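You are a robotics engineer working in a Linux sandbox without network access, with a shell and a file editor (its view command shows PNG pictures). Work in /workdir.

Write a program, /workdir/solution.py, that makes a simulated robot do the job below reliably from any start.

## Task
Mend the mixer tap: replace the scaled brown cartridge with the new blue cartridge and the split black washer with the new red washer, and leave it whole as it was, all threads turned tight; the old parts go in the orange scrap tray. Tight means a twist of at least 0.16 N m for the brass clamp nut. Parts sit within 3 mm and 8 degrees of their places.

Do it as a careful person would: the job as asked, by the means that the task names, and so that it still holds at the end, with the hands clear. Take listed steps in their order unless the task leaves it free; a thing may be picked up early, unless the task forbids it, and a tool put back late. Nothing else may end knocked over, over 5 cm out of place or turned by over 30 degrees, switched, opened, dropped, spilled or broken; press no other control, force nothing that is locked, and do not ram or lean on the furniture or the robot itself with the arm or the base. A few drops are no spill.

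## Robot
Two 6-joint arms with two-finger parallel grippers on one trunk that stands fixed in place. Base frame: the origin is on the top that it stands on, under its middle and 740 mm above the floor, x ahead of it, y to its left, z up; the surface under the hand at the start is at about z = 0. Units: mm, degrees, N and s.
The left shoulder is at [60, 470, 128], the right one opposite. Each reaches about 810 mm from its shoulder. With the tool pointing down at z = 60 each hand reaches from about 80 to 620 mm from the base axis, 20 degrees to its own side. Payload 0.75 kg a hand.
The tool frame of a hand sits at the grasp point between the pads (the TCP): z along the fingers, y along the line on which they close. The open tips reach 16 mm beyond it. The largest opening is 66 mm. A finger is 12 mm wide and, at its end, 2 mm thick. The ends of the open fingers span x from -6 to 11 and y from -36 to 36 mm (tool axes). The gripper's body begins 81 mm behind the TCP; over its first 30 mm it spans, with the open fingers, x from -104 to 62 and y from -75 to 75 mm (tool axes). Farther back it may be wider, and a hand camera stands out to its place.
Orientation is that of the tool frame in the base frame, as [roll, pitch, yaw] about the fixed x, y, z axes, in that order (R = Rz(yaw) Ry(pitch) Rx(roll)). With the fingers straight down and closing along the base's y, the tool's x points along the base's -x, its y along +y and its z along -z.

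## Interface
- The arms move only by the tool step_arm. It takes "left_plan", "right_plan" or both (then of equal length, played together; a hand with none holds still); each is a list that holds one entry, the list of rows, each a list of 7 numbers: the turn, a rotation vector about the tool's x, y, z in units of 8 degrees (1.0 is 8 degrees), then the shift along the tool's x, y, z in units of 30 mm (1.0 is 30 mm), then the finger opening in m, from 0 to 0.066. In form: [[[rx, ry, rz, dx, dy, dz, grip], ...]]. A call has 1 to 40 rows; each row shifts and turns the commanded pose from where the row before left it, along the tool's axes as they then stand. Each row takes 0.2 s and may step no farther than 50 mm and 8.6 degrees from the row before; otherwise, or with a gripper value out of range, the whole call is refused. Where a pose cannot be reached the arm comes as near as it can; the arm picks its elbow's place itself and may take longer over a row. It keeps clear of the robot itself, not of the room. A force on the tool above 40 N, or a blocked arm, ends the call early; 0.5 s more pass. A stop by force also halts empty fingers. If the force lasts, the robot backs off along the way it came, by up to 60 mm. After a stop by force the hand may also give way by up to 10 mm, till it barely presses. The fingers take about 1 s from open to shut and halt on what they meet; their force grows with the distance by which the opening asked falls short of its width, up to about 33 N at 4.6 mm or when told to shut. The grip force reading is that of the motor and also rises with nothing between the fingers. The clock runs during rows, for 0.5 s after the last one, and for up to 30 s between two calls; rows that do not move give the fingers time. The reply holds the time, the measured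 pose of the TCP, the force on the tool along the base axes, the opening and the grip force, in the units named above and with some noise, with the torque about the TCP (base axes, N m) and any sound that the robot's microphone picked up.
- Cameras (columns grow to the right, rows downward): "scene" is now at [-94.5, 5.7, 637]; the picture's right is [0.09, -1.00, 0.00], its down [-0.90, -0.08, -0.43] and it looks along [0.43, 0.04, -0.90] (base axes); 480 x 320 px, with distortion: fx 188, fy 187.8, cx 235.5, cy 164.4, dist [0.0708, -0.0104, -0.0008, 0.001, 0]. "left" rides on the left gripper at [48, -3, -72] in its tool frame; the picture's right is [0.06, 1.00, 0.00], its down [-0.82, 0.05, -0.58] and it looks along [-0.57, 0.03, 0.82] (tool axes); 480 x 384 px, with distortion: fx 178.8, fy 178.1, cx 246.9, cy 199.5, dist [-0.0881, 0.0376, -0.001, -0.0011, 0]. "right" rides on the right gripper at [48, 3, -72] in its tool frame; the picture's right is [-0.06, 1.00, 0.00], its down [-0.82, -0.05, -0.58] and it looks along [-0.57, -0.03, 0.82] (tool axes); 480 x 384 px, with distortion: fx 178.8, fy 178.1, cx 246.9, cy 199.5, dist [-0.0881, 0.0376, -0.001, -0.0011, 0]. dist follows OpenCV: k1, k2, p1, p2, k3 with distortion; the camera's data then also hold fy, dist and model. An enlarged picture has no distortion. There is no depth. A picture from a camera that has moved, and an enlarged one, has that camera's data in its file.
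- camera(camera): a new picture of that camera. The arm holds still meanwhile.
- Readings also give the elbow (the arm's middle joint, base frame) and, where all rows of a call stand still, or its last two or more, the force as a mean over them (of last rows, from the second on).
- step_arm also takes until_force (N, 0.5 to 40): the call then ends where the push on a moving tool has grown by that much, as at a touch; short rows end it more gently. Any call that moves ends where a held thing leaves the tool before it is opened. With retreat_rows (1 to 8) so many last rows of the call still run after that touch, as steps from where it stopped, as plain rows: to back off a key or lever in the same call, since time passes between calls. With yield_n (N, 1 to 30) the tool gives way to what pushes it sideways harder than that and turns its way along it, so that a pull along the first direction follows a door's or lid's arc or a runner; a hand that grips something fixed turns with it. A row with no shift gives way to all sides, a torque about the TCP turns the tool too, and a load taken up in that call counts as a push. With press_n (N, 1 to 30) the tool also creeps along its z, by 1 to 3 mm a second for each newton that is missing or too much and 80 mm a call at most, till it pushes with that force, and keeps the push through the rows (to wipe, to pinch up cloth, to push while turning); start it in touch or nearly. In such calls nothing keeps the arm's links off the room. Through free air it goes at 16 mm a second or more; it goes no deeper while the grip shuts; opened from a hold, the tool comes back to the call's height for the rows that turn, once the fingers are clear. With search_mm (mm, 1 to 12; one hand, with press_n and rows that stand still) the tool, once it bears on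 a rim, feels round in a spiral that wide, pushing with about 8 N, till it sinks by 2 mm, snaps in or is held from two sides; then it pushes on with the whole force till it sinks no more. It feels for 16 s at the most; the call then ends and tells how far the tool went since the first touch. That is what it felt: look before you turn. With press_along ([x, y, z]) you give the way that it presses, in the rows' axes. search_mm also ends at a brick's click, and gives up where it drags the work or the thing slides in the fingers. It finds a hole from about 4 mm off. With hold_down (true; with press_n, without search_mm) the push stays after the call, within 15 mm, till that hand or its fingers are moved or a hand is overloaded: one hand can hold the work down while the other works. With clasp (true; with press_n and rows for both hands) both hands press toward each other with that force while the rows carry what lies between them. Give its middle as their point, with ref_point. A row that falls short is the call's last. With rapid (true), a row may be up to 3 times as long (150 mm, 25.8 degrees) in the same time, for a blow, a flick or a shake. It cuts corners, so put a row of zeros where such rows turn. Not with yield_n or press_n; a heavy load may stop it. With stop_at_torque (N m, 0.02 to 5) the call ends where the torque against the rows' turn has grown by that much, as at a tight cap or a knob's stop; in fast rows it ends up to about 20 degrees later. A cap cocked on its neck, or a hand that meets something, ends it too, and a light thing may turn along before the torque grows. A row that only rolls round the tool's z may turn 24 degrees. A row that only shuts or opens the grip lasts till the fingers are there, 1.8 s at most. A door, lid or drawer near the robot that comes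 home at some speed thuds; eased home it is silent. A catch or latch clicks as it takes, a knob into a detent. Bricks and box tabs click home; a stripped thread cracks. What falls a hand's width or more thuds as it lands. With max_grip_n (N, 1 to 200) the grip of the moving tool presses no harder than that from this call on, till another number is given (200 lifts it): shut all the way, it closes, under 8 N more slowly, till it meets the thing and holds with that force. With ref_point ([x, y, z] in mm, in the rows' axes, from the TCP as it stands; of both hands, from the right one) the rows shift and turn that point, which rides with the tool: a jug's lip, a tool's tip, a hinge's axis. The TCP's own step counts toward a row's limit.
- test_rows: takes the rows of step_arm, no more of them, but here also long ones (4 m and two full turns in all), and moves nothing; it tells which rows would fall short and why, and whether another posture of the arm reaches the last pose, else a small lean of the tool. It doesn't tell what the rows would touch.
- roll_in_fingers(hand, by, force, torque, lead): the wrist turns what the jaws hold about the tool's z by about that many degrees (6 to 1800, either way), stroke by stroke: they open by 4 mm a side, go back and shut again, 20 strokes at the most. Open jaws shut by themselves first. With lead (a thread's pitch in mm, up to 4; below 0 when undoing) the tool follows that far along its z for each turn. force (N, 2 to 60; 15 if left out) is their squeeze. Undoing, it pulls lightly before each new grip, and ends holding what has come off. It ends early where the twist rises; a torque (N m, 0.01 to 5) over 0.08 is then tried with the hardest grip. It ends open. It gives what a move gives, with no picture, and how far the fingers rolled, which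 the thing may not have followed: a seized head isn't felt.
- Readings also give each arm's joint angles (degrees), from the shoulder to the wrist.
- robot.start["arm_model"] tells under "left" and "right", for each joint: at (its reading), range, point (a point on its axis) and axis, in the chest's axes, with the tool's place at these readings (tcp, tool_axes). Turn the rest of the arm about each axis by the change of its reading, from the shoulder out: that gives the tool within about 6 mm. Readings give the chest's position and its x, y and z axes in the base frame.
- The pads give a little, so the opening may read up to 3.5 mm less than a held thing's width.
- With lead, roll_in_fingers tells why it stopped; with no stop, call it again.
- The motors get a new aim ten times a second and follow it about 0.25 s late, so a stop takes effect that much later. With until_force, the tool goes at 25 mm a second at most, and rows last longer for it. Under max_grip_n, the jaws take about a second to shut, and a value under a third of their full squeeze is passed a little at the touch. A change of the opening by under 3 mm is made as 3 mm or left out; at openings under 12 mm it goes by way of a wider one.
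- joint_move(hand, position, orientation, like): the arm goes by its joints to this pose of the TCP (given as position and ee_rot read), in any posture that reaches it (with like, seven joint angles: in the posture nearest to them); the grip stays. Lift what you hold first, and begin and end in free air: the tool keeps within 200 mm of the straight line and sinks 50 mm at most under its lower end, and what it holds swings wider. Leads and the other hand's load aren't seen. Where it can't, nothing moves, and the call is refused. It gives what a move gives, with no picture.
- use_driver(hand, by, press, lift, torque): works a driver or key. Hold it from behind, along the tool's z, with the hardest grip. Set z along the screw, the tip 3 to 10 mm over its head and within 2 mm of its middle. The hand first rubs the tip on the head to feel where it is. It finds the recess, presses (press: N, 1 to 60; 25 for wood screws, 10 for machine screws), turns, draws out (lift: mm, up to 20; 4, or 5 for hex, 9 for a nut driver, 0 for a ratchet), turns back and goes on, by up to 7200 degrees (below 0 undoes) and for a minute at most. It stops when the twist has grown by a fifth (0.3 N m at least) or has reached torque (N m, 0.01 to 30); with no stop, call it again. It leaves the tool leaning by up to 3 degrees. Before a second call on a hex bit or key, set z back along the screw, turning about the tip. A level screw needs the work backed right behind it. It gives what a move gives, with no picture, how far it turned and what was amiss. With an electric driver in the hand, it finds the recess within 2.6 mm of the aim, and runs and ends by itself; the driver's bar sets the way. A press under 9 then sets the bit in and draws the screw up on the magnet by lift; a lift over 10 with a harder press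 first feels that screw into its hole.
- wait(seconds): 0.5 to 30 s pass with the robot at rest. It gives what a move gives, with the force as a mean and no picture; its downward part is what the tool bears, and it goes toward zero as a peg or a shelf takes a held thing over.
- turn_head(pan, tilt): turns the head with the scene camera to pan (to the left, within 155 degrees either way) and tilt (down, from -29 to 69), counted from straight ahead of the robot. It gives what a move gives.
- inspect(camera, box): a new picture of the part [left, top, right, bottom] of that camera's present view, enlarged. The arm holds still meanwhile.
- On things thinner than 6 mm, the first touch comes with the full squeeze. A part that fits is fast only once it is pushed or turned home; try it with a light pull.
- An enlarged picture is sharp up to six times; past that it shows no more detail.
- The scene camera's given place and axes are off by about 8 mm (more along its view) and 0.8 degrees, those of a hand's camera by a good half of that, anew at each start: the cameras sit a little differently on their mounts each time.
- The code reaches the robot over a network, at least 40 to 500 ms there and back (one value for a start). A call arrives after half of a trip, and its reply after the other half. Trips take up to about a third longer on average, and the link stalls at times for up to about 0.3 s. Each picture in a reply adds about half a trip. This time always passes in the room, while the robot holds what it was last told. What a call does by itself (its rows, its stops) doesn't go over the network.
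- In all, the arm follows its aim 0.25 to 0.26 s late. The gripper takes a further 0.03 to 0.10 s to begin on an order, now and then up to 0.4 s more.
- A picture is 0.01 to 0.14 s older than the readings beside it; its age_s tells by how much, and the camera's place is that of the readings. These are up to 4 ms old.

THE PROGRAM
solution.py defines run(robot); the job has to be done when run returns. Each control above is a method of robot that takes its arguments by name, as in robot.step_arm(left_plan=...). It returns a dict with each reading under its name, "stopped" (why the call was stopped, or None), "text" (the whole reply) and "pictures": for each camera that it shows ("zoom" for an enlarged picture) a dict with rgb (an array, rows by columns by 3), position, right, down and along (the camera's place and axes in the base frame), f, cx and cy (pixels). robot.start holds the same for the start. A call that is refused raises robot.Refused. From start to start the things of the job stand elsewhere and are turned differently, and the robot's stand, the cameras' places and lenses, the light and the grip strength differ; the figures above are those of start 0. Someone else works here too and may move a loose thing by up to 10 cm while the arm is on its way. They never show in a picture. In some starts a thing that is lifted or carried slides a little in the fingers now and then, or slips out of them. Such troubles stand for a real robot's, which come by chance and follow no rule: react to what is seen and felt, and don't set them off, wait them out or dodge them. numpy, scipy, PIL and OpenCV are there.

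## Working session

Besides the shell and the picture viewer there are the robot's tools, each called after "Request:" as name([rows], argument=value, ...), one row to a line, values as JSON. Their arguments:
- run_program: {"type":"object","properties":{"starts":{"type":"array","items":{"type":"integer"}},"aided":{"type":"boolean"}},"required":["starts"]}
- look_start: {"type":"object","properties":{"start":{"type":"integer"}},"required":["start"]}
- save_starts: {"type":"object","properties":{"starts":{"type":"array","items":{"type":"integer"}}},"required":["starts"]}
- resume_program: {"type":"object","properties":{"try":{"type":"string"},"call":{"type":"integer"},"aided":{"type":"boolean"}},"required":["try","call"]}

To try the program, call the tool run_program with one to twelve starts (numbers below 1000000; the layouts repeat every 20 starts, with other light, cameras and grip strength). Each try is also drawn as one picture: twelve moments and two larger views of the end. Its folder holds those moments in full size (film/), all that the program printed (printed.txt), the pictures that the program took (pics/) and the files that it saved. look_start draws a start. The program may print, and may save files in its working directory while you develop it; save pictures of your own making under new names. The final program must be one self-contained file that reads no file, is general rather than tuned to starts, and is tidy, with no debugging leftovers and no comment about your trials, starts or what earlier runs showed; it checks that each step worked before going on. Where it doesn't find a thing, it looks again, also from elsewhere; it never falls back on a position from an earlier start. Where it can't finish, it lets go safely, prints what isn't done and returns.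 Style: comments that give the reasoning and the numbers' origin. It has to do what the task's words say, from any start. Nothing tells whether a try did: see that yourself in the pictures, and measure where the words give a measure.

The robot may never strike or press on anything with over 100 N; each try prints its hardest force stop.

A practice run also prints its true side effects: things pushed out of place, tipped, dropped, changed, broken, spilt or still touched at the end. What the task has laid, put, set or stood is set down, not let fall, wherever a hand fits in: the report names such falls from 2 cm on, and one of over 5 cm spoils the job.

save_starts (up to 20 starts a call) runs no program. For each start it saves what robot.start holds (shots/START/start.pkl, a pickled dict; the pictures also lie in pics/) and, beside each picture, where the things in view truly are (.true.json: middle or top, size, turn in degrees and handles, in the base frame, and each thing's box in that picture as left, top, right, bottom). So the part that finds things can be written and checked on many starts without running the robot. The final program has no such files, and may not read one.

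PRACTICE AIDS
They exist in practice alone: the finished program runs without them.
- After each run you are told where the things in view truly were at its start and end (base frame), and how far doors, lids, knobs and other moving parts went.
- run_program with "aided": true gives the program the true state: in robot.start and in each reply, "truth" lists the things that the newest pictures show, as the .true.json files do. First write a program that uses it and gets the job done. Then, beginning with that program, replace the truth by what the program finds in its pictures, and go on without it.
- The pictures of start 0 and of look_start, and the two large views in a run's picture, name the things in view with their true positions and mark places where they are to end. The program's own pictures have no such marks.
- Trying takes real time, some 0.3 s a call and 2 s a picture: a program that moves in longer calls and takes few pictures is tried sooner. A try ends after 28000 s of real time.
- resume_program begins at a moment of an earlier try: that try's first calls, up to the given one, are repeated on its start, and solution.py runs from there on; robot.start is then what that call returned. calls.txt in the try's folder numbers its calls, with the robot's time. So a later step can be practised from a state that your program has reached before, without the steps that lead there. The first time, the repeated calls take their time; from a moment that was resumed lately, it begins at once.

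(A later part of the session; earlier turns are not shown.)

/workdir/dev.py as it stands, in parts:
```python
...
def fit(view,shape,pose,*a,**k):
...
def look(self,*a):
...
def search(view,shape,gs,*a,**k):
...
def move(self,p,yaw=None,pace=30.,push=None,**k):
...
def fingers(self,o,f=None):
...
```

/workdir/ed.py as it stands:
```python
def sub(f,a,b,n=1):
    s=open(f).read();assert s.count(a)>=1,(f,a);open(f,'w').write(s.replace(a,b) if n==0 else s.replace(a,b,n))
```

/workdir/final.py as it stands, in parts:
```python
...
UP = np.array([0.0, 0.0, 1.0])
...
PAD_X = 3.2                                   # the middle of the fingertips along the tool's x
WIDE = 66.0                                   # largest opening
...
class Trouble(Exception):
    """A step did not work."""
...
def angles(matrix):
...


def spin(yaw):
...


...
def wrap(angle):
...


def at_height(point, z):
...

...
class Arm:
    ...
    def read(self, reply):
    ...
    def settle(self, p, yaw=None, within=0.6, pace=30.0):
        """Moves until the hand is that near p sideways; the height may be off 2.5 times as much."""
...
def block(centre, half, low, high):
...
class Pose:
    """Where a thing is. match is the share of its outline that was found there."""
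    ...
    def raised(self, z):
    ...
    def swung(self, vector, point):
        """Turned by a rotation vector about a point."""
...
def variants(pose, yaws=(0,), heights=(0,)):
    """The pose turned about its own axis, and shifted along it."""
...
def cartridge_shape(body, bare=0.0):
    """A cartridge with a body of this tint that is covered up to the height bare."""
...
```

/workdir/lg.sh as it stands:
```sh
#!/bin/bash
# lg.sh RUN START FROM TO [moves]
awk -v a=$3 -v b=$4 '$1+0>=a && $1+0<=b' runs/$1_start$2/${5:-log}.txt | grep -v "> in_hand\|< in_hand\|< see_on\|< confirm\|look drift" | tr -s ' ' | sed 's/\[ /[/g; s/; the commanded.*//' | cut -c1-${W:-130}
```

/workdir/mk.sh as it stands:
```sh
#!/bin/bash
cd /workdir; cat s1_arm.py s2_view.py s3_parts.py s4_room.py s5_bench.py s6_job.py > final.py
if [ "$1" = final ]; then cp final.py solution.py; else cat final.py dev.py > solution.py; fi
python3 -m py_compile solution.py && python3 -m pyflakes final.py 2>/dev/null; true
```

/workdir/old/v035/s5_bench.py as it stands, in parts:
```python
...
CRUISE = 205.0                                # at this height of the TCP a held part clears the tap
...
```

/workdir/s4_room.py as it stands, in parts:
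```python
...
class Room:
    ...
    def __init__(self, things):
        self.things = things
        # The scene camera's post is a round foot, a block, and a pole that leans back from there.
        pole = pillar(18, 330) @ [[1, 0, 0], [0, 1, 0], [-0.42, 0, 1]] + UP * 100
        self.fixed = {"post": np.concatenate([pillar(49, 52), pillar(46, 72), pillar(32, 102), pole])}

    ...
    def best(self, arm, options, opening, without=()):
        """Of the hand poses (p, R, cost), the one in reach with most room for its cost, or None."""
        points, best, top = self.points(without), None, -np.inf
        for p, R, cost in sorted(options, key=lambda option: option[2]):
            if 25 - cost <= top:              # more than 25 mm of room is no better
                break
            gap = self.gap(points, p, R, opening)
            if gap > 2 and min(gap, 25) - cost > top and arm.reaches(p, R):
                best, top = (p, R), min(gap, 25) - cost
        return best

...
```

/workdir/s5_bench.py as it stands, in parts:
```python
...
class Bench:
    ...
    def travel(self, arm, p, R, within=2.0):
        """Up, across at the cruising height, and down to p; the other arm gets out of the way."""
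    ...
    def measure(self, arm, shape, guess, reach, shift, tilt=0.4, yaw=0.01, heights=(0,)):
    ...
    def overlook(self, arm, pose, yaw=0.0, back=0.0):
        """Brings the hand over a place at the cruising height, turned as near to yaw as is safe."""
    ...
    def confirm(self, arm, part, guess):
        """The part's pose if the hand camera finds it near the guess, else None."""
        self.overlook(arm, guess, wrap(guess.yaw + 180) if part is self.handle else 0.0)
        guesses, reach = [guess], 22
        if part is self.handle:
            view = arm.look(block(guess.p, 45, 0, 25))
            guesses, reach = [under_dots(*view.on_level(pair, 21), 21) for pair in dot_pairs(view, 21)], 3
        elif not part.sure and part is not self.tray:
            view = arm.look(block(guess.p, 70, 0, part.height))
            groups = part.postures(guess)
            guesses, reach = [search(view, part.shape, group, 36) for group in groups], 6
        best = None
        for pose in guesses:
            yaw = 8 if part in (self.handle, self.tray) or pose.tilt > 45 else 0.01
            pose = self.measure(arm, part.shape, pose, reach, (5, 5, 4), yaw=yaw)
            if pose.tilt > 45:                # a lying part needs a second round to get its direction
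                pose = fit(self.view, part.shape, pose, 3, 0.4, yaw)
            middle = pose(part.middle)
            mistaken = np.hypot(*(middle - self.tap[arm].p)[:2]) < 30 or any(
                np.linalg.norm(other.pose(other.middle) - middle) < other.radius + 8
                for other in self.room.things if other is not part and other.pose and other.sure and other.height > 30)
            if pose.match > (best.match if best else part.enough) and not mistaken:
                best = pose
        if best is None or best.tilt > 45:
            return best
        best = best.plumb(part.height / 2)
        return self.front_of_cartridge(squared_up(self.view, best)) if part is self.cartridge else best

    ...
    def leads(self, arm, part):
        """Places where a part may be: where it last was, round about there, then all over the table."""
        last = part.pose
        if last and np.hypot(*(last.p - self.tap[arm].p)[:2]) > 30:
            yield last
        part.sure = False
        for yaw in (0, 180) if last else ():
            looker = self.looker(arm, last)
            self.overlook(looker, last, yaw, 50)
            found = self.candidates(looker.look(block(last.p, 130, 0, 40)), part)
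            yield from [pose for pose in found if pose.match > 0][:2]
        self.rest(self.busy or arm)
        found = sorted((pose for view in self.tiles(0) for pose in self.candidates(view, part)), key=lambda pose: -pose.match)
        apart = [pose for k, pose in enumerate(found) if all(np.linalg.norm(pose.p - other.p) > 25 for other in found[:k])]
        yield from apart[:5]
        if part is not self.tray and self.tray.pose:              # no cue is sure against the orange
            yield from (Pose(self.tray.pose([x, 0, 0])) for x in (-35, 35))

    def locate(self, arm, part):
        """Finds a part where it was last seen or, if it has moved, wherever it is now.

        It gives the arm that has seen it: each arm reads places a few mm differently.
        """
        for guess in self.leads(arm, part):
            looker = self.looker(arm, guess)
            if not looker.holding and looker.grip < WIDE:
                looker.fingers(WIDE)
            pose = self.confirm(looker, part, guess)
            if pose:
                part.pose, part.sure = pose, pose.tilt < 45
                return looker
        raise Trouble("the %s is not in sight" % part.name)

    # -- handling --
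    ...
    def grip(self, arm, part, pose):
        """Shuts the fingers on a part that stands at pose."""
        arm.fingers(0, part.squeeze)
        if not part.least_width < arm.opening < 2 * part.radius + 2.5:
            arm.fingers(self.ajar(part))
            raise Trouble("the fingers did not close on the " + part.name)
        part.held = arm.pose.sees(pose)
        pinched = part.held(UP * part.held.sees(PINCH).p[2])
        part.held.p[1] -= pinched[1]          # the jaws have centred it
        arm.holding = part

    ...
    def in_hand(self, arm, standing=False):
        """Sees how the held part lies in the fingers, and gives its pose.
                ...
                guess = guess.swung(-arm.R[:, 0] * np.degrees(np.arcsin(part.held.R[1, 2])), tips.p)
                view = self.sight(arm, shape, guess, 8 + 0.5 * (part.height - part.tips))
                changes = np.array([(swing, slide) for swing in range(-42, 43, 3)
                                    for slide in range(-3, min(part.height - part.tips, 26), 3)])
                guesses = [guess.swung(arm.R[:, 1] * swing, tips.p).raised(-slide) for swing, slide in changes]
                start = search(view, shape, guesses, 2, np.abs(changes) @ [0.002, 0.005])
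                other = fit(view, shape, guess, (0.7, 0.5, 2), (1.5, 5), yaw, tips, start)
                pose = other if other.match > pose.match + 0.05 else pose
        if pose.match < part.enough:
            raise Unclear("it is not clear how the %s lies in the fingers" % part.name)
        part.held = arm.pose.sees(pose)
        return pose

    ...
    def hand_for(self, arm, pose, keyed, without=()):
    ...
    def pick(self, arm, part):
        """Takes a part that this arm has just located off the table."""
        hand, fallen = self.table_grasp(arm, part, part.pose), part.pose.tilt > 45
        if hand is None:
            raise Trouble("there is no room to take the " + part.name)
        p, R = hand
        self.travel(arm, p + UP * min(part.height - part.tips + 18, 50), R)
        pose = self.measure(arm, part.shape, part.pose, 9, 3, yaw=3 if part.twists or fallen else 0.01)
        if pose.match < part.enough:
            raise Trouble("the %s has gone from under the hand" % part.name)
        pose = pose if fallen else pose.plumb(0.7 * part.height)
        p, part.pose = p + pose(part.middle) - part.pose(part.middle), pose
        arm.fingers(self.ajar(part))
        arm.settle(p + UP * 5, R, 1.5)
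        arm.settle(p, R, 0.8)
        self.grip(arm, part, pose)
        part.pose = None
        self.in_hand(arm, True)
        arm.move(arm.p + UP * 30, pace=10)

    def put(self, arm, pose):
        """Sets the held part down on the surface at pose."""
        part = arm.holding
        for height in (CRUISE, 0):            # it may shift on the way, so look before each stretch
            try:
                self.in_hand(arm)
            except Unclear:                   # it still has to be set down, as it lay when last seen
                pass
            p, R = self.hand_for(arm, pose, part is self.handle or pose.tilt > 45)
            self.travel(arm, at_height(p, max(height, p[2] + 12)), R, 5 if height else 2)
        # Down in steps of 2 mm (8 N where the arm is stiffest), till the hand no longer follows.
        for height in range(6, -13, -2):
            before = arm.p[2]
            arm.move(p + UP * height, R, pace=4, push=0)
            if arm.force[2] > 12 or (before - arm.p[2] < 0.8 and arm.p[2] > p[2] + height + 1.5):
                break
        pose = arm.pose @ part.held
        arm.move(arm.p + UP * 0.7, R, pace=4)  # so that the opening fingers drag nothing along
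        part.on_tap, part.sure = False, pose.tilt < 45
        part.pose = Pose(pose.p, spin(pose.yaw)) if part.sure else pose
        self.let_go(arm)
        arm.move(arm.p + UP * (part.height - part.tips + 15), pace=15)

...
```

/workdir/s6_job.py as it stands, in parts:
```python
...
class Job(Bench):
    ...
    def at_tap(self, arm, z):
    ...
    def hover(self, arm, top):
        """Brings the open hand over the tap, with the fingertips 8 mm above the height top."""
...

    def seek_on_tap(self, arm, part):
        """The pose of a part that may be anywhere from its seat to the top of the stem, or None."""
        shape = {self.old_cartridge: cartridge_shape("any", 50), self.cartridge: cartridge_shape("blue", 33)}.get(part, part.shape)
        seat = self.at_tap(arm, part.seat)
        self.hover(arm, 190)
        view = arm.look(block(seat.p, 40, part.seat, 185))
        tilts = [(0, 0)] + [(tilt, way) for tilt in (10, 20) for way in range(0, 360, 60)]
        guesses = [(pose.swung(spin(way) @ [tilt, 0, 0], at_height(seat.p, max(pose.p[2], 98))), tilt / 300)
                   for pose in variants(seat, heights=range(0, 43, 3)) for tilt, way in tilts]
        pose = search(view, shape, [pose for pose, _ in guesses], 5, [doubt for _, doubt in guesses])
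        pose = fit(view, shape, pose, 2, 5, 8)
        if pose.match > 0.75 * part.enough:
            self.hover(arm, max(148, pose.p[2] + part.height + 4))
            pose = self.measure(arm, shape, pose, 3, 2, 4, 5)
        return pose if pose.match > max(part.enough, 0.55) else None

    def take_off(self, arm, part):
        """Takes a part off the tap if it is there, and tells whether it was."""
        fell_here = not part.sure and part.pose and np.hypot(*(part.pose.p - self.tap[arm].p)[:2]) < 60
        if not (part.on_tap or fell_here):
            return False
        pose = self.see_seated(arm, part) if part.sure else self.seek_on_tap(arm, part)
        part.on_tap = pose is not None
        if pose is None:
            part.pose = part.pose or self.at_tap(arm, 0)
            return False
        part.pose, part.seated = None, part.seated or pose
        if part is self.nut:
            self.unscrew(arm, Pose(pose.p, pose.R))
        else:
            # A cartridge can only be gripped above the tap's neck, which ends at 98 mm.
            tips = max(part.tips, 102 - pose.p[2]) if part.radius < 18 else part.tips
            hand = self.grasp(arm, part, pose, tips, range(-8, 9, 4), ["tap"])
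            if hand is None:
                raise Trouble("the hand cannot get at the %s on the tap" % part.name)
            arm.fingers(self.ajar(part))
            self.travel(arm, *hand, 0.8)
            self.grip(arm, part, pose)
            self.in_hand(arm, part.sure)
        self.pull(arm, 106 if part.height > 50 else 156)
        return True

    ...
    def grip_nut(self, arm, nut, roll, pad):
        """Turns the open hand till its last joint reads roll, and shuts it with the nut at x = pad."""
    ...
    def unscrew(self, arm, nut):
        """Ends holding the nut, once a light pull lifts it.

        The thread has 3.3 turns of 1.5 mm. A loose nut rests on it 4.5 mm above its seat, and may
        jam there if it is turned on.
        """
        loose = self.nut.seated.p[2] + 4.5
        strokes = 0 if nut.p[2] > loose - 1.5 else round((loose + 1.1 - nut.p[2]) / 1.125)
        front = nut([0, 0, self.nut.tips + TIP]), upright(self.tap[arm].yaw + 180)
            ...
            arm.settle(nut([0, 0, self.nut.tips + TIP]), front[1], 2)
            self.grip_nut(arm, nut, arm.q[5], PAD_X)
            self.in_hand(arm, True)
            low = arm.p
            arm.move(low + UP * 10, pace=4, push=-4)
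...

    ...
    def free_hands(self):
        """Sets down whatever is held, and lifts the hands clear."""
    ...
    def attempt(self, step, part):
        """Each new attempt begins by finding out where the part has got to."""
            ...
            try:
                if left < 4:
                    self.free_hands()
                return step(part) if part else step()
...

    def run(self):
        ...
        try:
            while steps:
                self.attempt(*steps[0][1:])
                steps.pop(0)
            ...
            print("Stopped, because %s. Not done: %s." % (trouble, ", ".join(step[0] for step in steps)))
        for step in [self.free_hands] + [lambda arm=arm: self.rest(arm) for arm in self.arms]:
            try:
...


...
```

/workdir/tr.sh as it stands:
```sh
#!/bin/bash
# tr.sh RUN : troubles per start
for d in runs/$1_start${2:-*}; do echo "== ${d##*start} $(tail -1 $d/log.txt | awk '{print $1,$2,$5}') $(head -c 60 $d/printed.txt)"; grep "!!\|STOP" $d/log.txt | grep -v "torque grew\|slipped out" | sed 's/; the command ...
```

```bash
cd /workdir && python3 - <<'E'
from ed import sub
B,J,R='s5_bench.py','s6_job.py','s4_room.py'
# sunk poses
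sub(B,"""            mistaken = np.hypot(*(middle - self.tap[arm].p)[:2]) < 30 or any(
""","""            sunk = pose(part.cloud)[:, 2].min() < -9                  # heights are good to 6 mm
            mistaken = sunk or np.hypot(*(middle - self.tap[arm].p)[:2]) < 30 or any(
""")
sub(B,"yield from (Pose(self.tray.pose([x, 0, 0])) for x in (-35, 35))","yield from (Pose(self.tray.pose([x, y, 0])) for x in (-32, 32) for y in (-22, 22))")
sub(B,"""                return looker
        raise Trouble("the %s is not in sight" % part.name)""","""                return looker
        part.pose = None
        raise Trouble("the %s is not in sight" % part.name)""")
# shunned grasps
sub(R,"""        self.things = things
""","""        self.things = things
        self.shunned = []                     # (arm, p, R) of grasps that have failed
""")
sub(R,"""            gap = self.gap(points, p, R, opening)
""","""            if any(one is arm and np.linalg.norm(p - old_p) < 20 and np.abs(angles(R @ old_R.T)).max() < 25
                   for one, old_p, old_R in self.shunned):
                continue
            gap = self.gap(points, p, R, opening)
""")
sub(B,"""        arm.settle(p + UP * 5, R, 1.5)
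        arm.settle(p, R, 0.8)
        self.grip(arm, part, pose)
""","""        arm.settle(p + UP * 5, R, 1.5)
        arm.settle(p, R, 0.8)
        if np.linalg.norm(arm.p - p) > 6:     # the arm keeps clear of the robot by itself
            self.room.shunned.append((arm, p, R))
            raise Trouble("the hand does not get to the " + part.name)
        self.grip(arm, part, pose)
""")
sub(B,"""        if pose.match < part.enough:
            raise Trouble("the %s has gone from""","""        if pose.match < part.enough - 0.1 * fallen:
            raise Trouble("the %s has gone from""")
sub(B,"""        if not part.least_width < arm.opening < 2 * part.radius + 2.5:""","""        if not part.least_width < arm.opening < 2 * part.radius + 4.5:  # a cartridge's rib adds 3 mm""")
# careful put
sub(B,"""        for height in (CRUISE, 0):            # it may shift on the way, so look before each stretch
            try:
                self.in_hand(arm)
            except Unclear:                   # it still has to be set down, as it lay when last seen
                pass
            p, R = self.hand_for(arm, pose, part is self.handle or pose.tilt > 45)
            self.travel(arm, at_height(p, max(height, p[2] + 12)), R, 5 if height else 2)
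        # Down in steps of 2 mm (8 N where the arm is stiffest), till the hand no longer follows.
        for height in range(6, -13, -2):
""","""        for height in (CRUISE, 0):            # it may shift on the way, so look before each stretch
            try:
                self.in_hand(arm)
                clear = 6
            except Unclear:                   # it may have slid down as far as its top
                clear = part.height - part.tips + 6
            p, R = self.hand_for(arm, pose, part is self.handle or pose.tilt > 45)
            self.travel(arm, at_height(p, max(height, p[2] + clear + 6)), R, 5 if height else 2)
        # Down in steps of 2 mm (8 N where the arm is stiffest), till the hand no longer follows.
        for height in np.arange(clear, -13, -2):
""")
sub(B,"""        pose = arm.pose @ part.held
        arm.move(arm.p + UP * 0.7""","""        pose = (arm.pose @ part.held).raised(p[2] - arm.p[2])
        arm.move(arm.p + UP * 0.7""")
s=open(J).read()
a=s.index("    def seek_on_tap(");b=s.index("    def take_off(")
s=s[:a]+'''    def seek_on_tap(self, arm, part):
        """The pose of a part that may be anywhere from its seat to the top of the stem, or None."""
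        shape = {self.old_cartridge: cartridge_shape("any", 50), self.cartridge: cartridge_shape("blue", 33)}.get(part, part.shape)
        seat = self.at_tap(arm, part.seat)
        arm.fingers(WIDE)
        self.overlook(arm, seat, wrap(seat.yaw + 180), 50)            # from aside, which shows a tilt
        view = arm.look(block(seat.p, 40, part.seat, 185))
        found = []
        for tilt in (0, 10, 20, 30):
            guesses = [pose.swung(spin(way) @ [tilt, 0, 0], at_height(seat.p, max(pose.p[2], 98)))
                       for pose in variants(seat, heights=range(0, 43, 3)) for way in range(0, 360, 30 if tilt else 360)]
            found.append(fit(view, shape, search(view, shape, guesses, 5 + tilt / 6), 2, 5 if tilt else 1, 8))
        pose = max(found, key=lambda pose: pose.match - pose.tilt / 150)
        if pose.match > 0.75 * part.enough:
            self.hover(arm, max(148, pose(part.cloud)[:, 2].max() + 4))
            pose = self.measure(arm, shape, pose, 4, 2, 1.5, 5)
        return pose if pose.match > max(part.enough, 0.55) else None

'''+s[b:]
open(J,'w').write(s)
sub(J,"""        fell_here = not part.sure and part.pose and np.hypot(*(part.pose.p - self.tap[arm].p)[:2]) < 60
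        if not (part.on_tap or fell_here):
            return False
""","""        near = part.pose is None or np.hypot(*(part.pose.p - self.tap[arm].p)[:2]) < 60
        if not (part.on_tap or (near and not part.sure)):             # it may have fallen onto the tap
            return False
""")
sub(J,"""            self.grip_nut(arm, nut, arm.q[5], PAD_X)
            self.in_hand(arm, True)
""","""            self.grip_nut(arm, nut, arm.q[5], PAD_X)
            self.in_hand(arm, nut.tilt < 2)   # the grip straightens a nut that has fallen back askew
""")
E
grep -n "def scrap" -A26 s6_job.py | sed -n 8,28p
```

```text
243-        if self.take_off(arm, part) and not reaches(arm):
244-            self.stand_by(arm, self.arms)
245-        if not arm.holding:
246-            if not part.sure:
247-                self.locate(arm, part)
248-            arm = min(self.arms, key=lambda arm: arm.overreach(self.tray.pose.p))
249-            # One that has fallen into the tray is set down properly as well, if a hand fits in.
250-            if self.in_tray(part.pose(part.middle)) and not self.table_grasp(arm, part, part.pose):
251-                return
252-            self.fetch(arm, part)
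253-        self.locate(arm, self.tray)
254-        # The tray's floor is 4 mm up, and each old part gets one half of it.
255-        taken = (self.old_washer.pose or self.tap[arm]).p
256-        self.put(arm, Pose(max((self.tray.pose([x, 0, 4]) for x in (-30, 30)), key=lambda p: np.linalg.norm(p - taken))))
257-        self.locate(arm, self.tray)
258-        if not self.in_tray(part.pose.p, -15):
259-            raise Trouble("the %s is not in the tray" % part.name)
260-
261-    def fit_cartridge(self, part):
262-        arm = self.main
```

```bash
cd /workdir && python3 - <<'E'
from ed import sub
J='s6_job.py'
sub(J,"""                if left < 4:
                    self.free_hands()""","""                if left < 4 or any(arm.holding for arm in self.arms):
                    self.free_hands()""")
s=open(J).read()
a=s.index("        try:\n            while steps:");b=s.index("        for step in [self.free_hands]")
s=s[:a]+'''        undone = [name for name, _, _ in steps]
        for name, step, part in steps:
            try:
                self.attempt(step, part)
                undone.remove(name)
            except (Trouble, self.robot.Refused) as trouble:
                print("Could not %s, because %s." % (name, trouble))
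                if step != self.scrap or part.on_tap:     # a stray old part need not leave the tap in pieces
                    break
        print("Not done: %s." % ", ".join(undone) if undone else "The tap is mended, and the old parts are in the tray.")
'''+s[b:]
open(J,'w').write(s)
E
sed -i "s/^INJ=dict(p=0.10,most=3,only=([^)]*)/INJ=dict(p=0.08,most=2,only=()/" dev.py; grep -n "^INJ" dev.py; ./mk.sh
```

```text
72:INJ=dict(p=0.08,most=2,only=(),rng=None,done=0)
```

Request:
run_program(starts=[47,41,44,52,53,54,55,57,58,45,48,56], aided=true)

```text
start 47: the program ran to its end; ended at 853 s after 584 calls; force stops 0; side effects: none; picture: runs/041_start47/film.png
truly, at the start (base frame, mm): new blue cartridge middle [237.0, 75.0, 41.0], turned 101.0 degrees; new red washer middle [76.0, -253.0, 4.0], turned 8.0 degrees; chrome shroud middle [180.0, -50.0, 108.0], turned -90.0 degrees; mixer handle middle [149.0, -50.0, 145.0], turned -90.0 degrees; scrap tray top [193.0, 217.0, 4.0], turned -125.0 degrees; leaflet middle [412.0, -37.0, 133.0], turned -94.0 degrees; orange scrap tray middle [193.0, 217.0, 13.0], turned -125.0 degrees
truly, at the end (base frame, mm): new blue cartridge middle [178.0, -50.0, 107.0], turned -89.0 degrees; chrome shroud middle [180.0, -50.0, 108.0], turned -89.0 degrees; mixer handle middle [149.0, -50.0, 145.0], turned -89.0 degrees; scaled brown cartridge middle [172.0, 191.0, 45.0], turned -94.0 degrees; split black washer middle [208.0, 242.0, 8.0], turned -32.0 degrees; scrap tray top [193.0, 217.0, 4.0], turned -125.0 degrees; orange scrap tray middle [193.0, 217.0, 13.0], turned -125.0 degrees; leaflet middle [412.0, -37.0, 133.0], turned -94.0 degrees
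The tap is mended, and the old parts are in the tray.

start 41: the program ran to its end; ended at 985 s after 600 calls; force stops 0; side effects: none; picture: runs/041_start41/film.png
truly, at the start (base frame, mm): new blue cartridge middle [91.0, -143.0, 41.0], turned 93.0 degrees; new red washer middle [246.0, -264.0, 4.0], turned 54.0 degrees; chrome shroud middle [330.0, -100.0, 108.0], turned -90.0 degrees; mixer handle middle [299.0, -100.0, 145.0], turned -90.0 degrees; scrap tray top [215.0, 119.0, 4.0], turned -61.0 degrees; leaflet middle [545.0, -69.0, 133.0], turned -99.0 degrees; orange scrap tray middle [215.0, 119.0, 13.0], turned -61.0 degrees
truly, at the end (base frame, mm): chrome shroud middle [330.0, -100.0, 108.0], turned -90.0 degrees; mixer handle middle [299.0, -99.0, 145.0], turned -91.0 degrees; scaled brown cartridge middle [218.0, 87.0, 45.0], turned -104.0 degrees; split black washer middle [197.0, 142.0, 8.0], turned -42.0 degrees; scrap tray top [206.0, 113.0, 4.0], turned -60.0 degrees; orange scrap tray middle [206.0, 113.0, 13.0], turned -60.0 degrees
The tap is mended, and the old parts are in the tray.

start 44: the program ran to its end; ended at 1543 s after 1162 calls; force stops 0; side effects: none; picture: runs/041_start44/film.png
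truly, at the start (base frame, mm): new blue cartridge middle [245.0, -234.0, 41.0], turned 122.0 degrees; new red washer middle [323.0, -104.0, 4.0], turned -51.0 degrees; chrome shroud middle [330.0, 50.0, 108.0], turned -90.0 degrees; mixer handle middle [299.0, 50.0, 145.0], turned -90.0 degrees; scrap tray top [180.0, 213.0, 4.0], turned -63.0 degrees; orange scrap tray middle [180.0, 213.0, 13.0], turned -63.0 degrees; leaflet middle [577.0, 112.0, 133.0], turned -110.0 degrees
truly, at the end (base frame, mm): 
Could not fit the nut, because the nut does not go on.
Not done: fit the nut, fit the shroud, fit the handle.

start 52: the program ran to its end; ended at 734 s after 549 calls; force stops 0; side effects: none; picture: runs/041_start52/film.png
truly, at the start (base frame, mm): new blue cartridge middle [61.0, -126.0, 41.0], turned -164.0 degrees; new red washer middle [80.0, -29.0, 4.0], turned 107.0 degrees; chrome shroud middle [230.0, 0.0, 108.0], turned -90.0 degrees; mixer handle middle [199.0, 0.0, 145.0], turned -90.0 degrees; scrap tray top [162.0, 278.0, 4.0], turned -80.0 degrees; orange scrap tray middle [162.0, 278.0, 13.0], turned -80.0 degrees; leaflet middle [433.0, -40.0, 133.0], turned -99.0 degrees
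truly, at the end (base frame, mm): chrome shroud middle [230.0, 0.0, 108.0], turned -91.0 degrees; mixer handle middle [200.0, 0.0, 145.0], turned -91.0 degrees; scaled brown cartridge middle [165.0, 251.0, 45.0], turned -150.0 degrees; split black washer middle [156.0, 309.0, 8.0], turned -137.0 degrees; scrap tray top [163.0, 278.0, 4.0], turned -80.0 degrees; orange scrap tray middle [163.0, 278.0, 13.0], turned -80.0 degrees; leaflet middle [433.0, -40.0, 133.0], turned -99.0 degrees
The tap is mended, and the old parts are in the tray.

start 53: the program ran to its end; ended at 466 s after 386 calls; force stops 6, the hardest at 56 N; side effects: none; picture: runs/041_start53/film.png
truly, at the start (base frame, mm): new blue cartridge middle [150.0, -126.0, 41.0], turned -114.0 degrees; new red washer middle [180.0, -229.0, 4.0], turned 1.0 degrees; chrome shroud middle [280.0, -50.0, 108.0], turned -90.0 degrees; mixer handle middle [249.0, -50.0, 145.0], turned -90.0 degrees; scrap tray top [327.0, 245.0, 4.0], turned -94.0 degrees; orange scrap tray middle [327.0, 245.0, 13.0], turned -94.0 degrees; leaflet middle [554.0, -162.0, 133.0], turned -104.0 degrees
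truly, at the end (base frame, mm): new blue cartridge middle [150.0, -126.0, 41.0], turned -114.0 degrees; new red washer middle [180.0, -229.0, 4.0], turned 1.0 degrees; brass clamp nut middle [280.0, -50.0, 108.0], turned -90.0 degrees; chrome shroud middle [280.0, -50.0, 108.0], turned -90.0 degrees; mixer handle middle [47.0, -193.0, 11.0], turned -89.0 degrees; scaled brown cartridge middle [279.0, -50.0, 107.0], turned -90.0 degrees; split black washer middle [280.0, -50.0, 120.0], turned -90.0 degrees; scrap tray top [327.0, 245.0, 4.0], turned -94.0 degrees; orange scrap tray middle [327.0, 245.0, 13.0], turned -94.0 degrees; leaflet middle [554.0, -162.0, 133.0], turned -104.0 degrees
Could not scrap the old washer, because the old washer is not in sight.
Could not scrap the old cartridge, because the right arm was stopped on its way.
Not done: scrap the old washer, scrap the old cartridge, fit the new cartridge, fit the new washer, fit the nut, fit the shroud, fit the handle.

start 54: the program ran to its end; ended at 633 s after 462 calls; force stops 0; side effects: mixer nut on the floor; picture: runs/041_start54/film.png
truly, at the start (base frame, mm): new blue cartridge middle [234.0, -266.0, 41.0], turned 173.0 degrees; new red washer middle [269.0, -368.0, 4.0], turned -87.0 degrees; chrome shroud middle [230.0, -100.0, 108.0], turned -90.0 degrees; mixer handle middle [199.0, -100.0, 145.0], turned -90.0 degrees; scrap tray top [112.0, 204.0, 4.0], turned -67.0 degrees; leaflet middle [428.0, -218.0, 133.0], turned -86.0 degrees
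truly, at the end (base frame, mm): new blue cartridge middle [228.0, -101.0, 107.0], turned -93.0 degrees; new red washer middle [228.0, -101.0, 120.0], turned -15.0 degrees; chrome shroud middle [121.0, 66.0, 22.0], turned -119.0 degrees; mixer handle middle [62.0, -204.0, 11.0], turned -90.0 degrees; scaled brown cartridge middle [125.0, 177.0, 45.0], turned -132.0 degrees; split black washer middle [100.0, 227.0, 8.0], turned -120.0 degrees; scrap tray top [112.0, 203.0, 4.0], turned -67.0 degrees; orange scrap tray middle [112.0, 203.0, 13.0], turned -67.0 degrees; leaflet middle [428.0, -218.0, 133.0], turned -86.0 degrees
Could not fit the nut, because there is no room to take the nut.
Not done: fit the nut, fit the shroud, fit the handle.

start 55: the program ran to its end; ended at 916 s after 782 calls; force stops 0; side effects: none; picture: runs/041_start55/film.png
truly, at the start (base frame, mm): new blue cartridge middle [162.0, -269.0, 41.0], turned -73.0 degrees; new red washer middle [319.0, -309.0, 4.0], turned 0.0 degrees; chrome shroud middle [330.0, -50.0, 108.0], turned -90.0 degrees; mixer handle middle [299.0, -50.0, 145.0], turned -90.0 degrees; scrap tray top [286.0, 219.0, 4.0], turned -112.0 degrees; orange scrap tray middle [286.0, 219.0, 13.0], turned -112.0 degrees; leaflet middle [578.0, -180.0, 133.0], turned -80.0 degrees
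truly, at the end (base frame, mm): new blue cartridge middle [328.0, -50.0, 107.0], turned -91.0 degrees; new red washer middle [329.0, -51.0, 120.0], turned 44.0 degrees; chrome shroud middle [330.0, -50.0, 108.0], turned -90.0 degrees; mixer handle middle [300.0, -50.0, 145.0], turned -90.0 degrees; scaled brown cartridge middle [301.0, 246.0, 45.0], turned -60.0 degrees; split black washer middle [180.0, 18.0, 15.0], turned -120.0 degrees; scrap tray top [286.0, 219.0, 4.0], turned -112.0 degrees; orange scrap tray middle [286.0, 219.0, 13.0], turned -112.0 degrees; leaflet middle [578.0, -180.0, 133.0], turned -80.0 degrees
Could not scrap the old washer, because the old washer is not in sight.
Not done: scrap the old washer.

start 57: the program ran to its end; ended at 873 s after 618 calls; force stops 0; side effects: mixer washer old was dropped, not set down; picture: runs/041_start57/film.png
truly, at the start (base frame, mm): new blue cartridge middle [154.0, -67.0, 41.0], turned -80.0 degrees; new red washer middle [170.0, -262.0, 4.0], turned 0.0 degrees; chrome shroud middle [280.0, 0.0, 108.0], turned -90.0 degrees; mixer handle middle [249.0, 0.0, 145.0], turned -90.0 degrees; scrap tray top [335.0, 186.0, 4.0], turned -126.0 degrees; orange scrap tray middle [335.0, 186.0, 13.0], turned -126.0 degrees; leaflet middle [577.0, 83.0, 133.0], turned -91.0 degrees
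truly, at the end (base frame, mm): chrome shroud middle [280.0, 0.0, 108.0], turned 116.0 degrees; mixer handle middle [250.0, 1.0, 145.0], turned -92.0 degrees; scaled brown cartridge middle [316.0, 159.0, 45.0], turned -75.0 degrees; split black washer middle [353.0, 208.0, 8.0], turned 41.0 degrees; scrap tray top [336.0, 185.0, 4.0], turned -127.0 degrees; orange scrap tray middle [336.0, 185.0, 13.0], turned -127.0 degrees
The tap is mended, and the old parts are in the tray.

start 58: the program ran to its end; ended at 719 s after 581 calls; force stops 0; side effects: none; picture: runs/041_start58/film.png
truly, at the start (base frame, mm): new blue cartridge middle [320.0, -150.0, 41.0], turned 13.0 degrees; new red washer middle [440.0, 58.0, 4.0], turned -19.0 degrees; chrome shroud middle [330.0, 0.0, 108.0], turned -90.0 degrees; mixer handle middle [299.0, 0.0, 145.0], turned -90.0 degrees; scrap tray top [212.0, 212.0, 4.0], turned -98.0 degrees; orange scrap tray middle [212.0, 212.0, 13.0], turned -98.0 degrees; leaflet middle [636.0, 20.0, 133.0], turned -84.0 degrees
truly, at the end (base frame, mm): new blue cartridge middle [328.0, 0.0, 107.0], turned -91.0 degrees; new red washer middle [329.0, 0.0, 120.0], turned -32.0 degrees; chrome shroud middle [330.0, 0.0, 108.0], turned -90.0 degrees; mixer handle middle [300.0, 1.0, 145.0], turned -91.0 degrees; scaled brown cartridge middle [207.0, 181.0, 45.0], turned -31.0 degrees; split black washer middle [216.0, 239.0, 8.0], turned -10.0 degrees; scrap tray top [212.0, 211.0, 4.0], turned -98.0 degrees; orange scrap tray middle [212.0, 211.0, 13.0], turned -98.0 degrees
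The tap is mended, and the old parts are in the tray.

start 45: the program ran to its end; ended at 757 s after 641 calls; force stops 3, the hardest at 40 N; side effects: none; picture: runs/041_start45/film.png
truly, at the start (base frame, mm): new blue cartridge middle [101.0, -144.0, 41.0], turned 82.0 degrees; new red washer middle [373.0, -112.0, 4.0], turned -155.0 degrees; chrome shroud middle [330.0, 0.0, 108.0], turned -90.0 degrees; mixer handle middle [299.0, 0.0, 145.0], turned -90.0 degrees; scrap tray top [176.0, 138.0, 4.0], turned -69.0 degrees; orange scrap tray middle [176.0, 138.0, 13.0], turned -69.0 degrees; leaflet middle [529.0, 85.0, 133.0], turned -89.0 degrees
truly, at the end (base frame, mm): new blue cartridge middle [328.0, 0.0, 107.0], turned -90.0 degrees; new red washer middle [329.0, -1.0, 120.0], turned -65.0 degrees; chrome shroud middle [330.0, 0.0, 108.0], turned -89.0 degrees; mixer handle middle [300.0, 0.0, 145.0], turned -91.0 degrees; scaled brown cartridge middle [185.0, 109.0, 45.0], turned -136.0 degrees; split black washer middle [164.0, 162.0, 8.0], turned -92.0 degrees; scrap tray top [177.0, 137.0, 4.0], turned -69.0 degrees; orange scrap tray middle [177.0, 137.0, 13.0], turned -69.0 degrees
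The tap is mended, and the old parts are in the tray.

start 48: the program ran to its end; ended at 453 s after 321 calls; force stops 0; side effects: none; picture: runs/041_start48/film.png
truly, at the start (base frame, mm): new blue cartridge middle [416.0, -177.0, 41.0], turned 123.0 degrees; new red washer middle [278.0, -239.0, 4.0], turned -155.0 degrees; chrome shroud middle [330.0, -100.0, 108.0], turned -90.0 degrees; mixer handle middle [299.0, -100.0, 145.0], turned -90.0 degrees; scrap tray top [287.0, 160.0, 4.0], turned -74.0 degrees; orange scrap tray middle [287.0, 160.0, 13.0], turned -74.0 degrees; leaflet middle [670.0, -227.0, 133.0], turned -92.0 degrees
truly, at the end (base frame, mm): new blue cartridge middle [416.0, -177.0, 41.0], turned 123.0 degrees; new red washer middle [278.0, -239.0, 4.0], turned -155.0 degrees; brass clamp nut middle [157.0, -374.0, 19.0], turned 43.0 degrees; chrome shroud middle [369.0, -314.0, 22.0], turned -92.0 degrees; mixer handle middle [140.0, -187.0, 11.0], turned -90.0 degrees; scaled brown cartridge middle [329.0, -100.0, 107.0], turned -90.0 degrees; split black washer middle [330.0, -100.0, 120.0], turned -90.0 degrees; scrap tray top [287.0, 160.0, 4.0], turned -74.0 degrees; orange scrap tray middle [287.0, 160.0, 13.0], turned -74.0 degrees
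Could not take off the nut, because the nut is not in sight.
Not done: take off the nut, scrap the old washer, scrap the old cartridge, fit the new cartridge, fit the new washer, fit the nut, fit the shroud, fit the handle.

start 56: the program ran to its end; ended at 916 s after 760 calls; force stops 4, the hardest at 40 N; side effects: mixer cartridge is still touched; picture: runs/041_start56/film.png
truly, at the start (base frame, mm): new blue cartridge middle [181.0, -334.0, 41.0], turned -21.0 degrees; new red washer middle [279.0, -288.0, 4.0], turned -41.0 degrees; chrome shroud middle [330.0, -100.0, 108.0], turned -90.0 degrees; mixer handle middle [299.0, -100.0, 145.0], turned -90.0 degrees; scrap tray top [178.0, 145.0, 4.0], turned -89.0 degrees; leaflet middle [555.0, -196.0, 133.0], turned -102.0 degrees
truly, at the end (base frame, mm): new blue cartridge middle [159.0, -339.0, 222.0], turned -49.0 degrees; new red washer middle [282.0, -277.0, 4.0], turned -28.0 degrees; brass clamp nut middle [292.0, -387.0, 19.0], turned -177.0 degrees; chrome shroud middle [133.0, -106.0, 22.0], turned -90.0 degrees; mixer handle middle [162.0, -206.0, 11.0], turned -89.0 degrees; scaled brown cartridge middle [178.0, 120.0, 45.0], turned 33.0 degrees; split black washer middle [174.0, 176.0, 8.0], turned 120.0 degrees; scrap tray top [178.0, 144.0, 4.0], turned -89.0 degrees; orange scrap tray middle [178.0, 144.0, 13.0], turned -89.0 degrees; leaflet middle [555.0, -196.0, 133.0], turned -102.0 degrees
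Could not fit the new cartridge, because the right arm was stopped on its way.
Not done: fit the new cartridge, fit the new washer, fit the nut, fit the shroud, fit the handle.
The hands may not be clear, because the right arm was stopped on its way.
```

```bash
cd /workdir; for s in 44 53 54 55 57 45 48 56; do ./tr.sh 041 $s | head -12; done
```

```text
== 44 1162 1543 1796 Could not fit the nut, because the nut does not go on.
Not d
131 !! INJECT nut [403.5 367.0 49.7] park:nut/stand_by:/put:
200 !! INJECT old cartridge [334.6 55.5 134.7] scrap:old cartridge/take_off:old cartridge/pull:
555 !! slide_on the nut does not go on
697 !! slide_on the nut does not go on
838 !! slide_on the nut does not go on
1008 !! slide_on the nut does not go on
1146 !! slide_on the nut does not go on
== 53 386 466 522 Could not scrap the old washer, because the old washer is no
76 !! INJECT shroud [294.7 -130.2 201.5] park:shroud/stand_by:/put:
91 !! see_seated the nut is not seen on the tap
125 STOP the force on the tool passed its limit at 40 N
125 !! take_off the right arm was stopped on its way
168 !! locate the old washer is not in sight
216 !! locate the old washer is not in sight
274 !! locate the old washer is not in sight
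318 !! locate the old washer is not in sight
327 STOP the force on the tool passed its limit at 49 N
327 !! take_off the right arm was stopped on its way
340 STOP the force on the tool passed its limit at 48 N
== 54 462 633 717 Could not fit the nut, because there is no room to take the 
160 !! INJECT old washer [237.7 72.9 44.2] scrap:old washer/stand_by:/put:
399 !! INJECT nut [231.2 -93.2 202.3] fit_nut:nut/slide_on:nut
429 !! pick there is no room to take the nut
439 !! pick there is no room to take the nut
449 !! pick there is no room to take the nut
459 !! pick there is no room to take the nut
== 55 782 916 1018 Could not scrap the old washer, because the old washer is no
172 !! INJECT old washer [196.5 52.7 44.0] scrap:old washer/stand_by:/put:
229 !! locate the old washer is not in sight
283 !! locate the old washer is not in sight
336 !! locate the old washer is not in sight
389 !! locate the old washer is not in sight
606 !! INJECT nut [370.7 -379.4 60.1] fit_nut:nut/fetch:nut/pick:nut
== 57 618 873 940 The tap is mended, and the old parts are in the tray.
82 !! INJECT shroud [381.4 -190.3 58.7] park:shroud/stand_by:/put:
184 !! INJECT old washer [353.6 218.3 203.8] scrap:old washer/put:
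556 !! in_hand Unclear it is not clear how the handle lies in the fingers
558 !! in_hand Unclear it is not clear how the handle lies in the fingers
559 STOP the held thing left the tool
== 45 641 757 852 The tap is mended, and the old parts are in the tray.
159 !! INJECT old washer [330.9 -3.7 163.5] scrap:old washer/take_off:old washer/pull:
179 !! INJECT old washer [329.7 -1.7 205.4] scrap:old washer/locate:tray/confirm:tray
232 STOP the force on the tool passed its limit at 40 N
232 !! pull the old cartridge does not come off
253 STOP the force on the tool passed its limit at 40 N
253 !! pull the old cartridge does not come off
277 STOP the force on the tool passed its limit at 40 N
== 48 321 453 527 Could not take off the nut, because the nut is not in sight.
78 !! INJECT shroud [372.9 -290.1 213.2] park:shroud/stand_by:/put:
132 !! INJECT nut [249.3 -340.0 47.1] park:nut/stand_by:/put:
178 !! locate the nut is not in sight
222 !! locate the nut is not in sight
267 !! locate the nut is not in sight
318 !! locate the nut is not in sight
== 56 760 916 1030 Could not fit the new cartridge, because the right arm was s
217 STOP the force on the tool passed its limit at 40 N
290 !! INJECT new cartridge [332.8 -96.2 199.1] fit_cartridge:new cartridge/slide_on:new cartridge
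492 !! INJECT new cartridge [300.5 33.1 58.7] fit_cartridge:new cartridge/fetch:new cartridge/stand_by:/put:
534 !! in_hand Unclear it is not clear how the new cartridge lies in the fingers
741 STOP the force on the tool passed its limit at 40 N
741 !! put the right arm was stopped on its way
751 STOP the force on the tool passed its limit at 40 N
751 !! put the right arm was stopped on its way
758 STOP the force on the tool passed its limit at 40 N
758 !! put the right arm was stopped on its way
```

```bash
cd /workdir && ./lg.sh 041 44 395 470 | grep -v "lined" | cut -c1-120 | head -64
```

```text
 401 580 shut l 27.5 at [211.6 -44.9 15.7] yaw 0
 402 580 fit#77 s0.95 P[209.5 -45.4 -1.2] y0 t0.3 m0.94 d [0.4 -0.5 -0.6] rot [0.0 0.3 0.1]
 403 583 > slide_on new washer P[332.0 55.1 116.2] y180 t0.0 m0.82 32 ((19 0))
 404 583 T new red washer [204.0, -48.0, 30.0] y -55.0 t 1 [26.0, 34.0]
 404 583 fit#78 s0.94 P[208.1 -43.7 25.7] y0 t2.9 m0.92 d [-0.9 -0.4 1.2] rot [0.6 1.9 0.0]
 410 590 T new red washer [329.0, 50.0, 164.0] y -55.0 t 2 [159.0, 169.0]
 410 590 fit#79 s0.92 P[331.8 53.6 160.6] y-0 t0.9 m0.92 d [-0.2 -0.4 0.5] rot [0.4 0.8 0.0]
 419 602 push 0 to [334.1 55.3 151.2] err [1.3 1.3 0.9] F [2.5 -3.7 4.6] op 30.9
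 420 602 T new red washer [331.0, 52.0, 140.0] y -55.0 t 3 [135.0, 145.0]
 420 602 fit#80 s0.92 P[333.1 55.6 137.1] y-0 t1.9 m0.92 d [-0.3 -0.7 1.1] rot [-0.8 -1.5 0.0]
 420 602 < slide_on ([334.1 55.3 131.3] R-0)
 421 604 shut l 30.2 at [335.8 56.4 151.8] yaw -0
 421 604 > slide_on new washer P[332.0 55.1 116.2] y180 t0.0 m0.82 16 ((13 1) (8 1))
 422 604 fit#81 s0.92 P[334.3 55.4 135.5] y-0 t3.8 m0.95 d [1.0 -0.8 -1.1] rot [0.1 -2.0 0.1]
 434 618 push 1 to [334.7 55.1 145.5] err [0.4 0.3 2.2] F [-1.1 0.5 4.3] op 30.2
 435 620 push 1 to [334.7 55.1 140.5] err [0.6 -0.5 2.7] F [0.7 -1.6 5.7] op 30.2
 436 621 push 1 to [334.7 55.1 140.5] err [0.6 -0.7 1.5] F [2.1 -2.4 5.3] op 30.2
 437 621 T new blue cartridge [328.0, 50.0, 107.0] y -89.0 t 0 [66.0, 148.0]
 437 621 T new red washer [330.0, 50.0, 130.0] y -56.0 t 2 [125.0, 134.0]
 437 621 fit#82 s0.95 P[332.8 54.0 124.7] y-0 t0.8 m0.85 d [0.2 -0.3 -0.9] rot [0.3 0.7 0.0]
 437 621 < slide_on ([334.7 55.1 133.3] R-0)
 438 622 push 2 to [334.7 55.1 134.3] err [0.4 -0.2 2.1] F [9.8 -12.6 2.9] op 30.2
 439 624 push 5 to [334.7 55.1 134.3] err [0.2 -0.1 -1.3] F [-4.9 6.8 3.1] op 30.2
 441 628 > see_on_tap l 116 148
 445 631 T new red washer [329.0, 51.0, 120.0] y -56.0 t 0 [116.0, 124.0]
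 445 631 fit#83 s0.78 P[332.4 54.4 115.2] y180 t1.0 m0.77 d [0.1 0.7 -1.1] rot [-0.4 -0.9 0.0]
 445 631 > fit_nut nut
 445 631 > park nut
 445 631 > take_off l nut
 445 631 < take_off False
 445 631 > locate l nut
 445 631 > confirm l nut P[426.7 279.8 45.2] y-177 t179.8 m0.80
 449 635 fit#84 s0.72 P[427.3 279.3 3.8] y-177 t0.0 m0.73 d [0.7 -0.5 3.8] rot [-0.0 -0.0 -0.0]
 450 635 fit#85 s0.29 P[425.7 262.2 24.7] y78 t90.0 m0.19 d [-0.8 1.7 2.7] rot [-0.0 0.0 -2.1]
 450 635 fit#86 s0.19 P[425.3 261.9 26.4] y77 t90.0 m0.15 d [-0.4 -0.3 1.7] rot [-0.0 0.0 -0.9]
 451 635 fit#87 s0.68 P[426.9 279.3 44.8] y169 t179.9 m0.74 d [-1.4 1.2 5.8] rot [-0.0 -0.1 -1.8]
 451 635 fit#88 s0.74 P[425.3 279.4 49.4] y-166 t179.8 m0.38 d [-1.5 0.1 4.7] rot [0.0 -0.1 0.6]
 451 635 < locate l
 451 635 > fetch l nut
 451 635 > locate l nut
 451 635 > confirm l nut P[427.3 279.3 3.8] y-177 t0.0 m0.73
 452 635 fit#89 s0.83 P[427.3 279.3 4.5] y-177 t0.1 m0.74 d [-0.1 -0.0 0.7] rot [-0.0 -0.1 -0.0]
 452 635 < locate l
 452 635 > pick l nut
 456 642 fit#90 s0.60 P[427.4 279.2 2.1] y-177 t0.2 m0.71 d [0.2 -0.0 -2.4] rot [0.1 -0.2 -0.0]
 460 648 shut l 43.4 at [430.1 279.6 26.8] yaw 15
 461 648 fit#91 s0.71 P[427.8 278.5 1.1] y-177 t0.5 m0.71 d [0.4 -0.5 -0.9] rot [0.1 -0.5 0.0]
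 462 650 > slide_on nut P[332.3 53.7 88.9] y180 t0.0 m0.71 60 ((44 0) (33 0) (24 0) (15 0) (9 1) (5 3))
 463 650 T brass clamp nut [426.0, 278.0, 47.0] y -170.0 t 179 [27.0, 67.0]
 463 650 fit#92 s0.71 P[425.8 280.0 28.2] y-177 t0.4 m0.68 d [0.2 -0.3 0.0] rot [-0.1 -0.1 0.0]
 468 658 T brass clamp nut [331.0, 50.0, 179.0] y 172.0 t 180 [160.0, 199.0]
 468 658 fit#93 s0.68 P[333.2 53.2 159.8] y165 t0.1 m0.63 d [-0.2 -0.3 -0.1] rot [0.0 0.1 0.0]
```

```bash
cd /workdir && ./lg.sh 041 53 76 91 | grep -v "lined\|!! [pst]" | cut -c1-110 | head -24; echo; ./lg.sh 041 57 184 200 | grep -v "lined\|!! [pst]" | cut -c1-110 | head -20; echo;  ./lg.sh 041 48 132 178 | grep "confirm\|T brass\|m0.[3-9]" | cut -c1-110 | head -20
```

```text
 76 102 !! INJECT shroud [294.7 -130.2 201.5] park:shroud/stand_by:/put:
 77 105 > free_hands
 79 108 > park shroud
 79 108 > take_off r shroud
 79 108 < take_off False
 79 108 > locate r shroud
 80 110 > confirm r shroud P[294.3 -131.2 0.0] y0 t0.0 m0.00
 81 110 T chrome shroud [280.0, -50.0, 110.0] y -90.0 t 0 [87.0, 132.0]
 82 110 fit#11 s0.34 P[297.8 -97.6 -1.3] y0 t0.5 m0.23 d [0.2 4.2 -1.3] rot [0.5 0.0 0.0]
 83 110 fit#12 s0.72 P[301.0 -123.5 27.7] y90 t89.2 m0.72 d [0.2 0.8 2.2] rot [0.8 0.0 -0.3]
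 83 110 fit#13 s0.72 P[301.0 -123.4 27.8] y90 t89.1 m0.73 d [-0.0 0.0 0.0] rot [0.1 0.0 0.0]
 84 110 fit#14 s0.33 P[298.8 -98.0 45.6] y10 t179.5 m0.21 d [1.2 3.7 1.1] rot [0.5 0.0 0.4]
 84 110 fit#15 s0.21 P[298.7 -98.1 46.0] y8 t179.2 m0.21 d [-0.1 -0.1 0.4] rot [0.4 0.0 0.0]
 84 110 < locate r
 84 110 > park nut
 84 110 > take_off r nut
 84 110 > see_seated r nut
 84 110 > see_on_tap r 88.50 148
 91 118 T scaled brown cartridge [279.0, -50.0, 107.0] y -90.0 t 0 [66.0, 148.0]
 91 118 T split black washer [280.0, -50.0, 120.0] y -90.0 t 0 [116.0, 124.0]
 91 118 fit#16 s0.20 P[283.2 -49.7 88.9] y-180 t0.0 m0.16 d [2.5 -1.0 0.2] rot [-0.0 0.0 0.0]
 91 118 > free_hands

 184 280 HEARD heard: thud
 184 280 !! INJECT old washer [353.6 218.3 203.8] scrap:old washer/put:
 185 284 > free_hands
 187 287 > scrap old washer
 187 287 > take_off l old washer
 187 287 < take_off False
 187 287 > locate l old washer
 188 289 > confirm l old washer P[352.9 218.9 0.0] y0 t0.0 m0.00
 190 291 T split black washer [341.0, 190.0, 8.0] y -63.0 t 0 [4.0, 12.0]
 191 291 fit#25 s0.90 P[340.1 195.7 4.0] y0 t0.1 m0.93 d [-1.4 -0.3 4.0] rot [-0.1 -0.0 0.0]
 191 291 < locate l
 191 291 > fetch l old washer
 191 291 > locate l old washer
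 191 291 > confirm l old washer P[340.1 195.7 4.0] y0 t0.0 m0.93
 193 293 fit#26 s0.97 P[340.5 196.7 4.0] y0 t0.1 m0.98 d [0.4 1.0 -0.0] rot [-0.1 -0.0 -0.0]
 193 293 < locate l
 193 293 > pick l old washer
 197 298 fit#27 s0.87 P[342.1 199.1 4.4] y0 t0.1 m0.94 d [1.6 2.4 0.5] rot [-0.1 -0.0 0.0]

 136 220 > confirm r nut P[248.6 -340.7 0.0] y0 t0.0 m0.00
 137 220 T brass clamp nut [157.0, -374.0, 19.0] y 43.0 t 180 [0.0, 39.0]
 154 236 > confirm l nut P[313.4 133.7 0.0] y0 t0.0 m0.00
 159 243 > confirm r nut P[271.0 121.9 0.0] y0 t0.0 m0.00
 166 253 > confirm l nut P[296.3 195.3 0.0] y0 t0.0 m0.00
 172 262 > confirm l nut P[253.9 183.6 0.0] y0 t0.0 m0.00
 177 267 fit#41 s0.30 P[227.8 198.4 19.2] y13 t89.9 m0.31 d [-0.4 -1.2 -2.8] rot [0.0 -0.1 3.1]
 177 267 fit#42 s0.31 P[227.8 197.5 17.9] y16 t89.7 m0.33 d [0.0 -0.9 -1.2] rot [0.0 -0.2 2.7]
```

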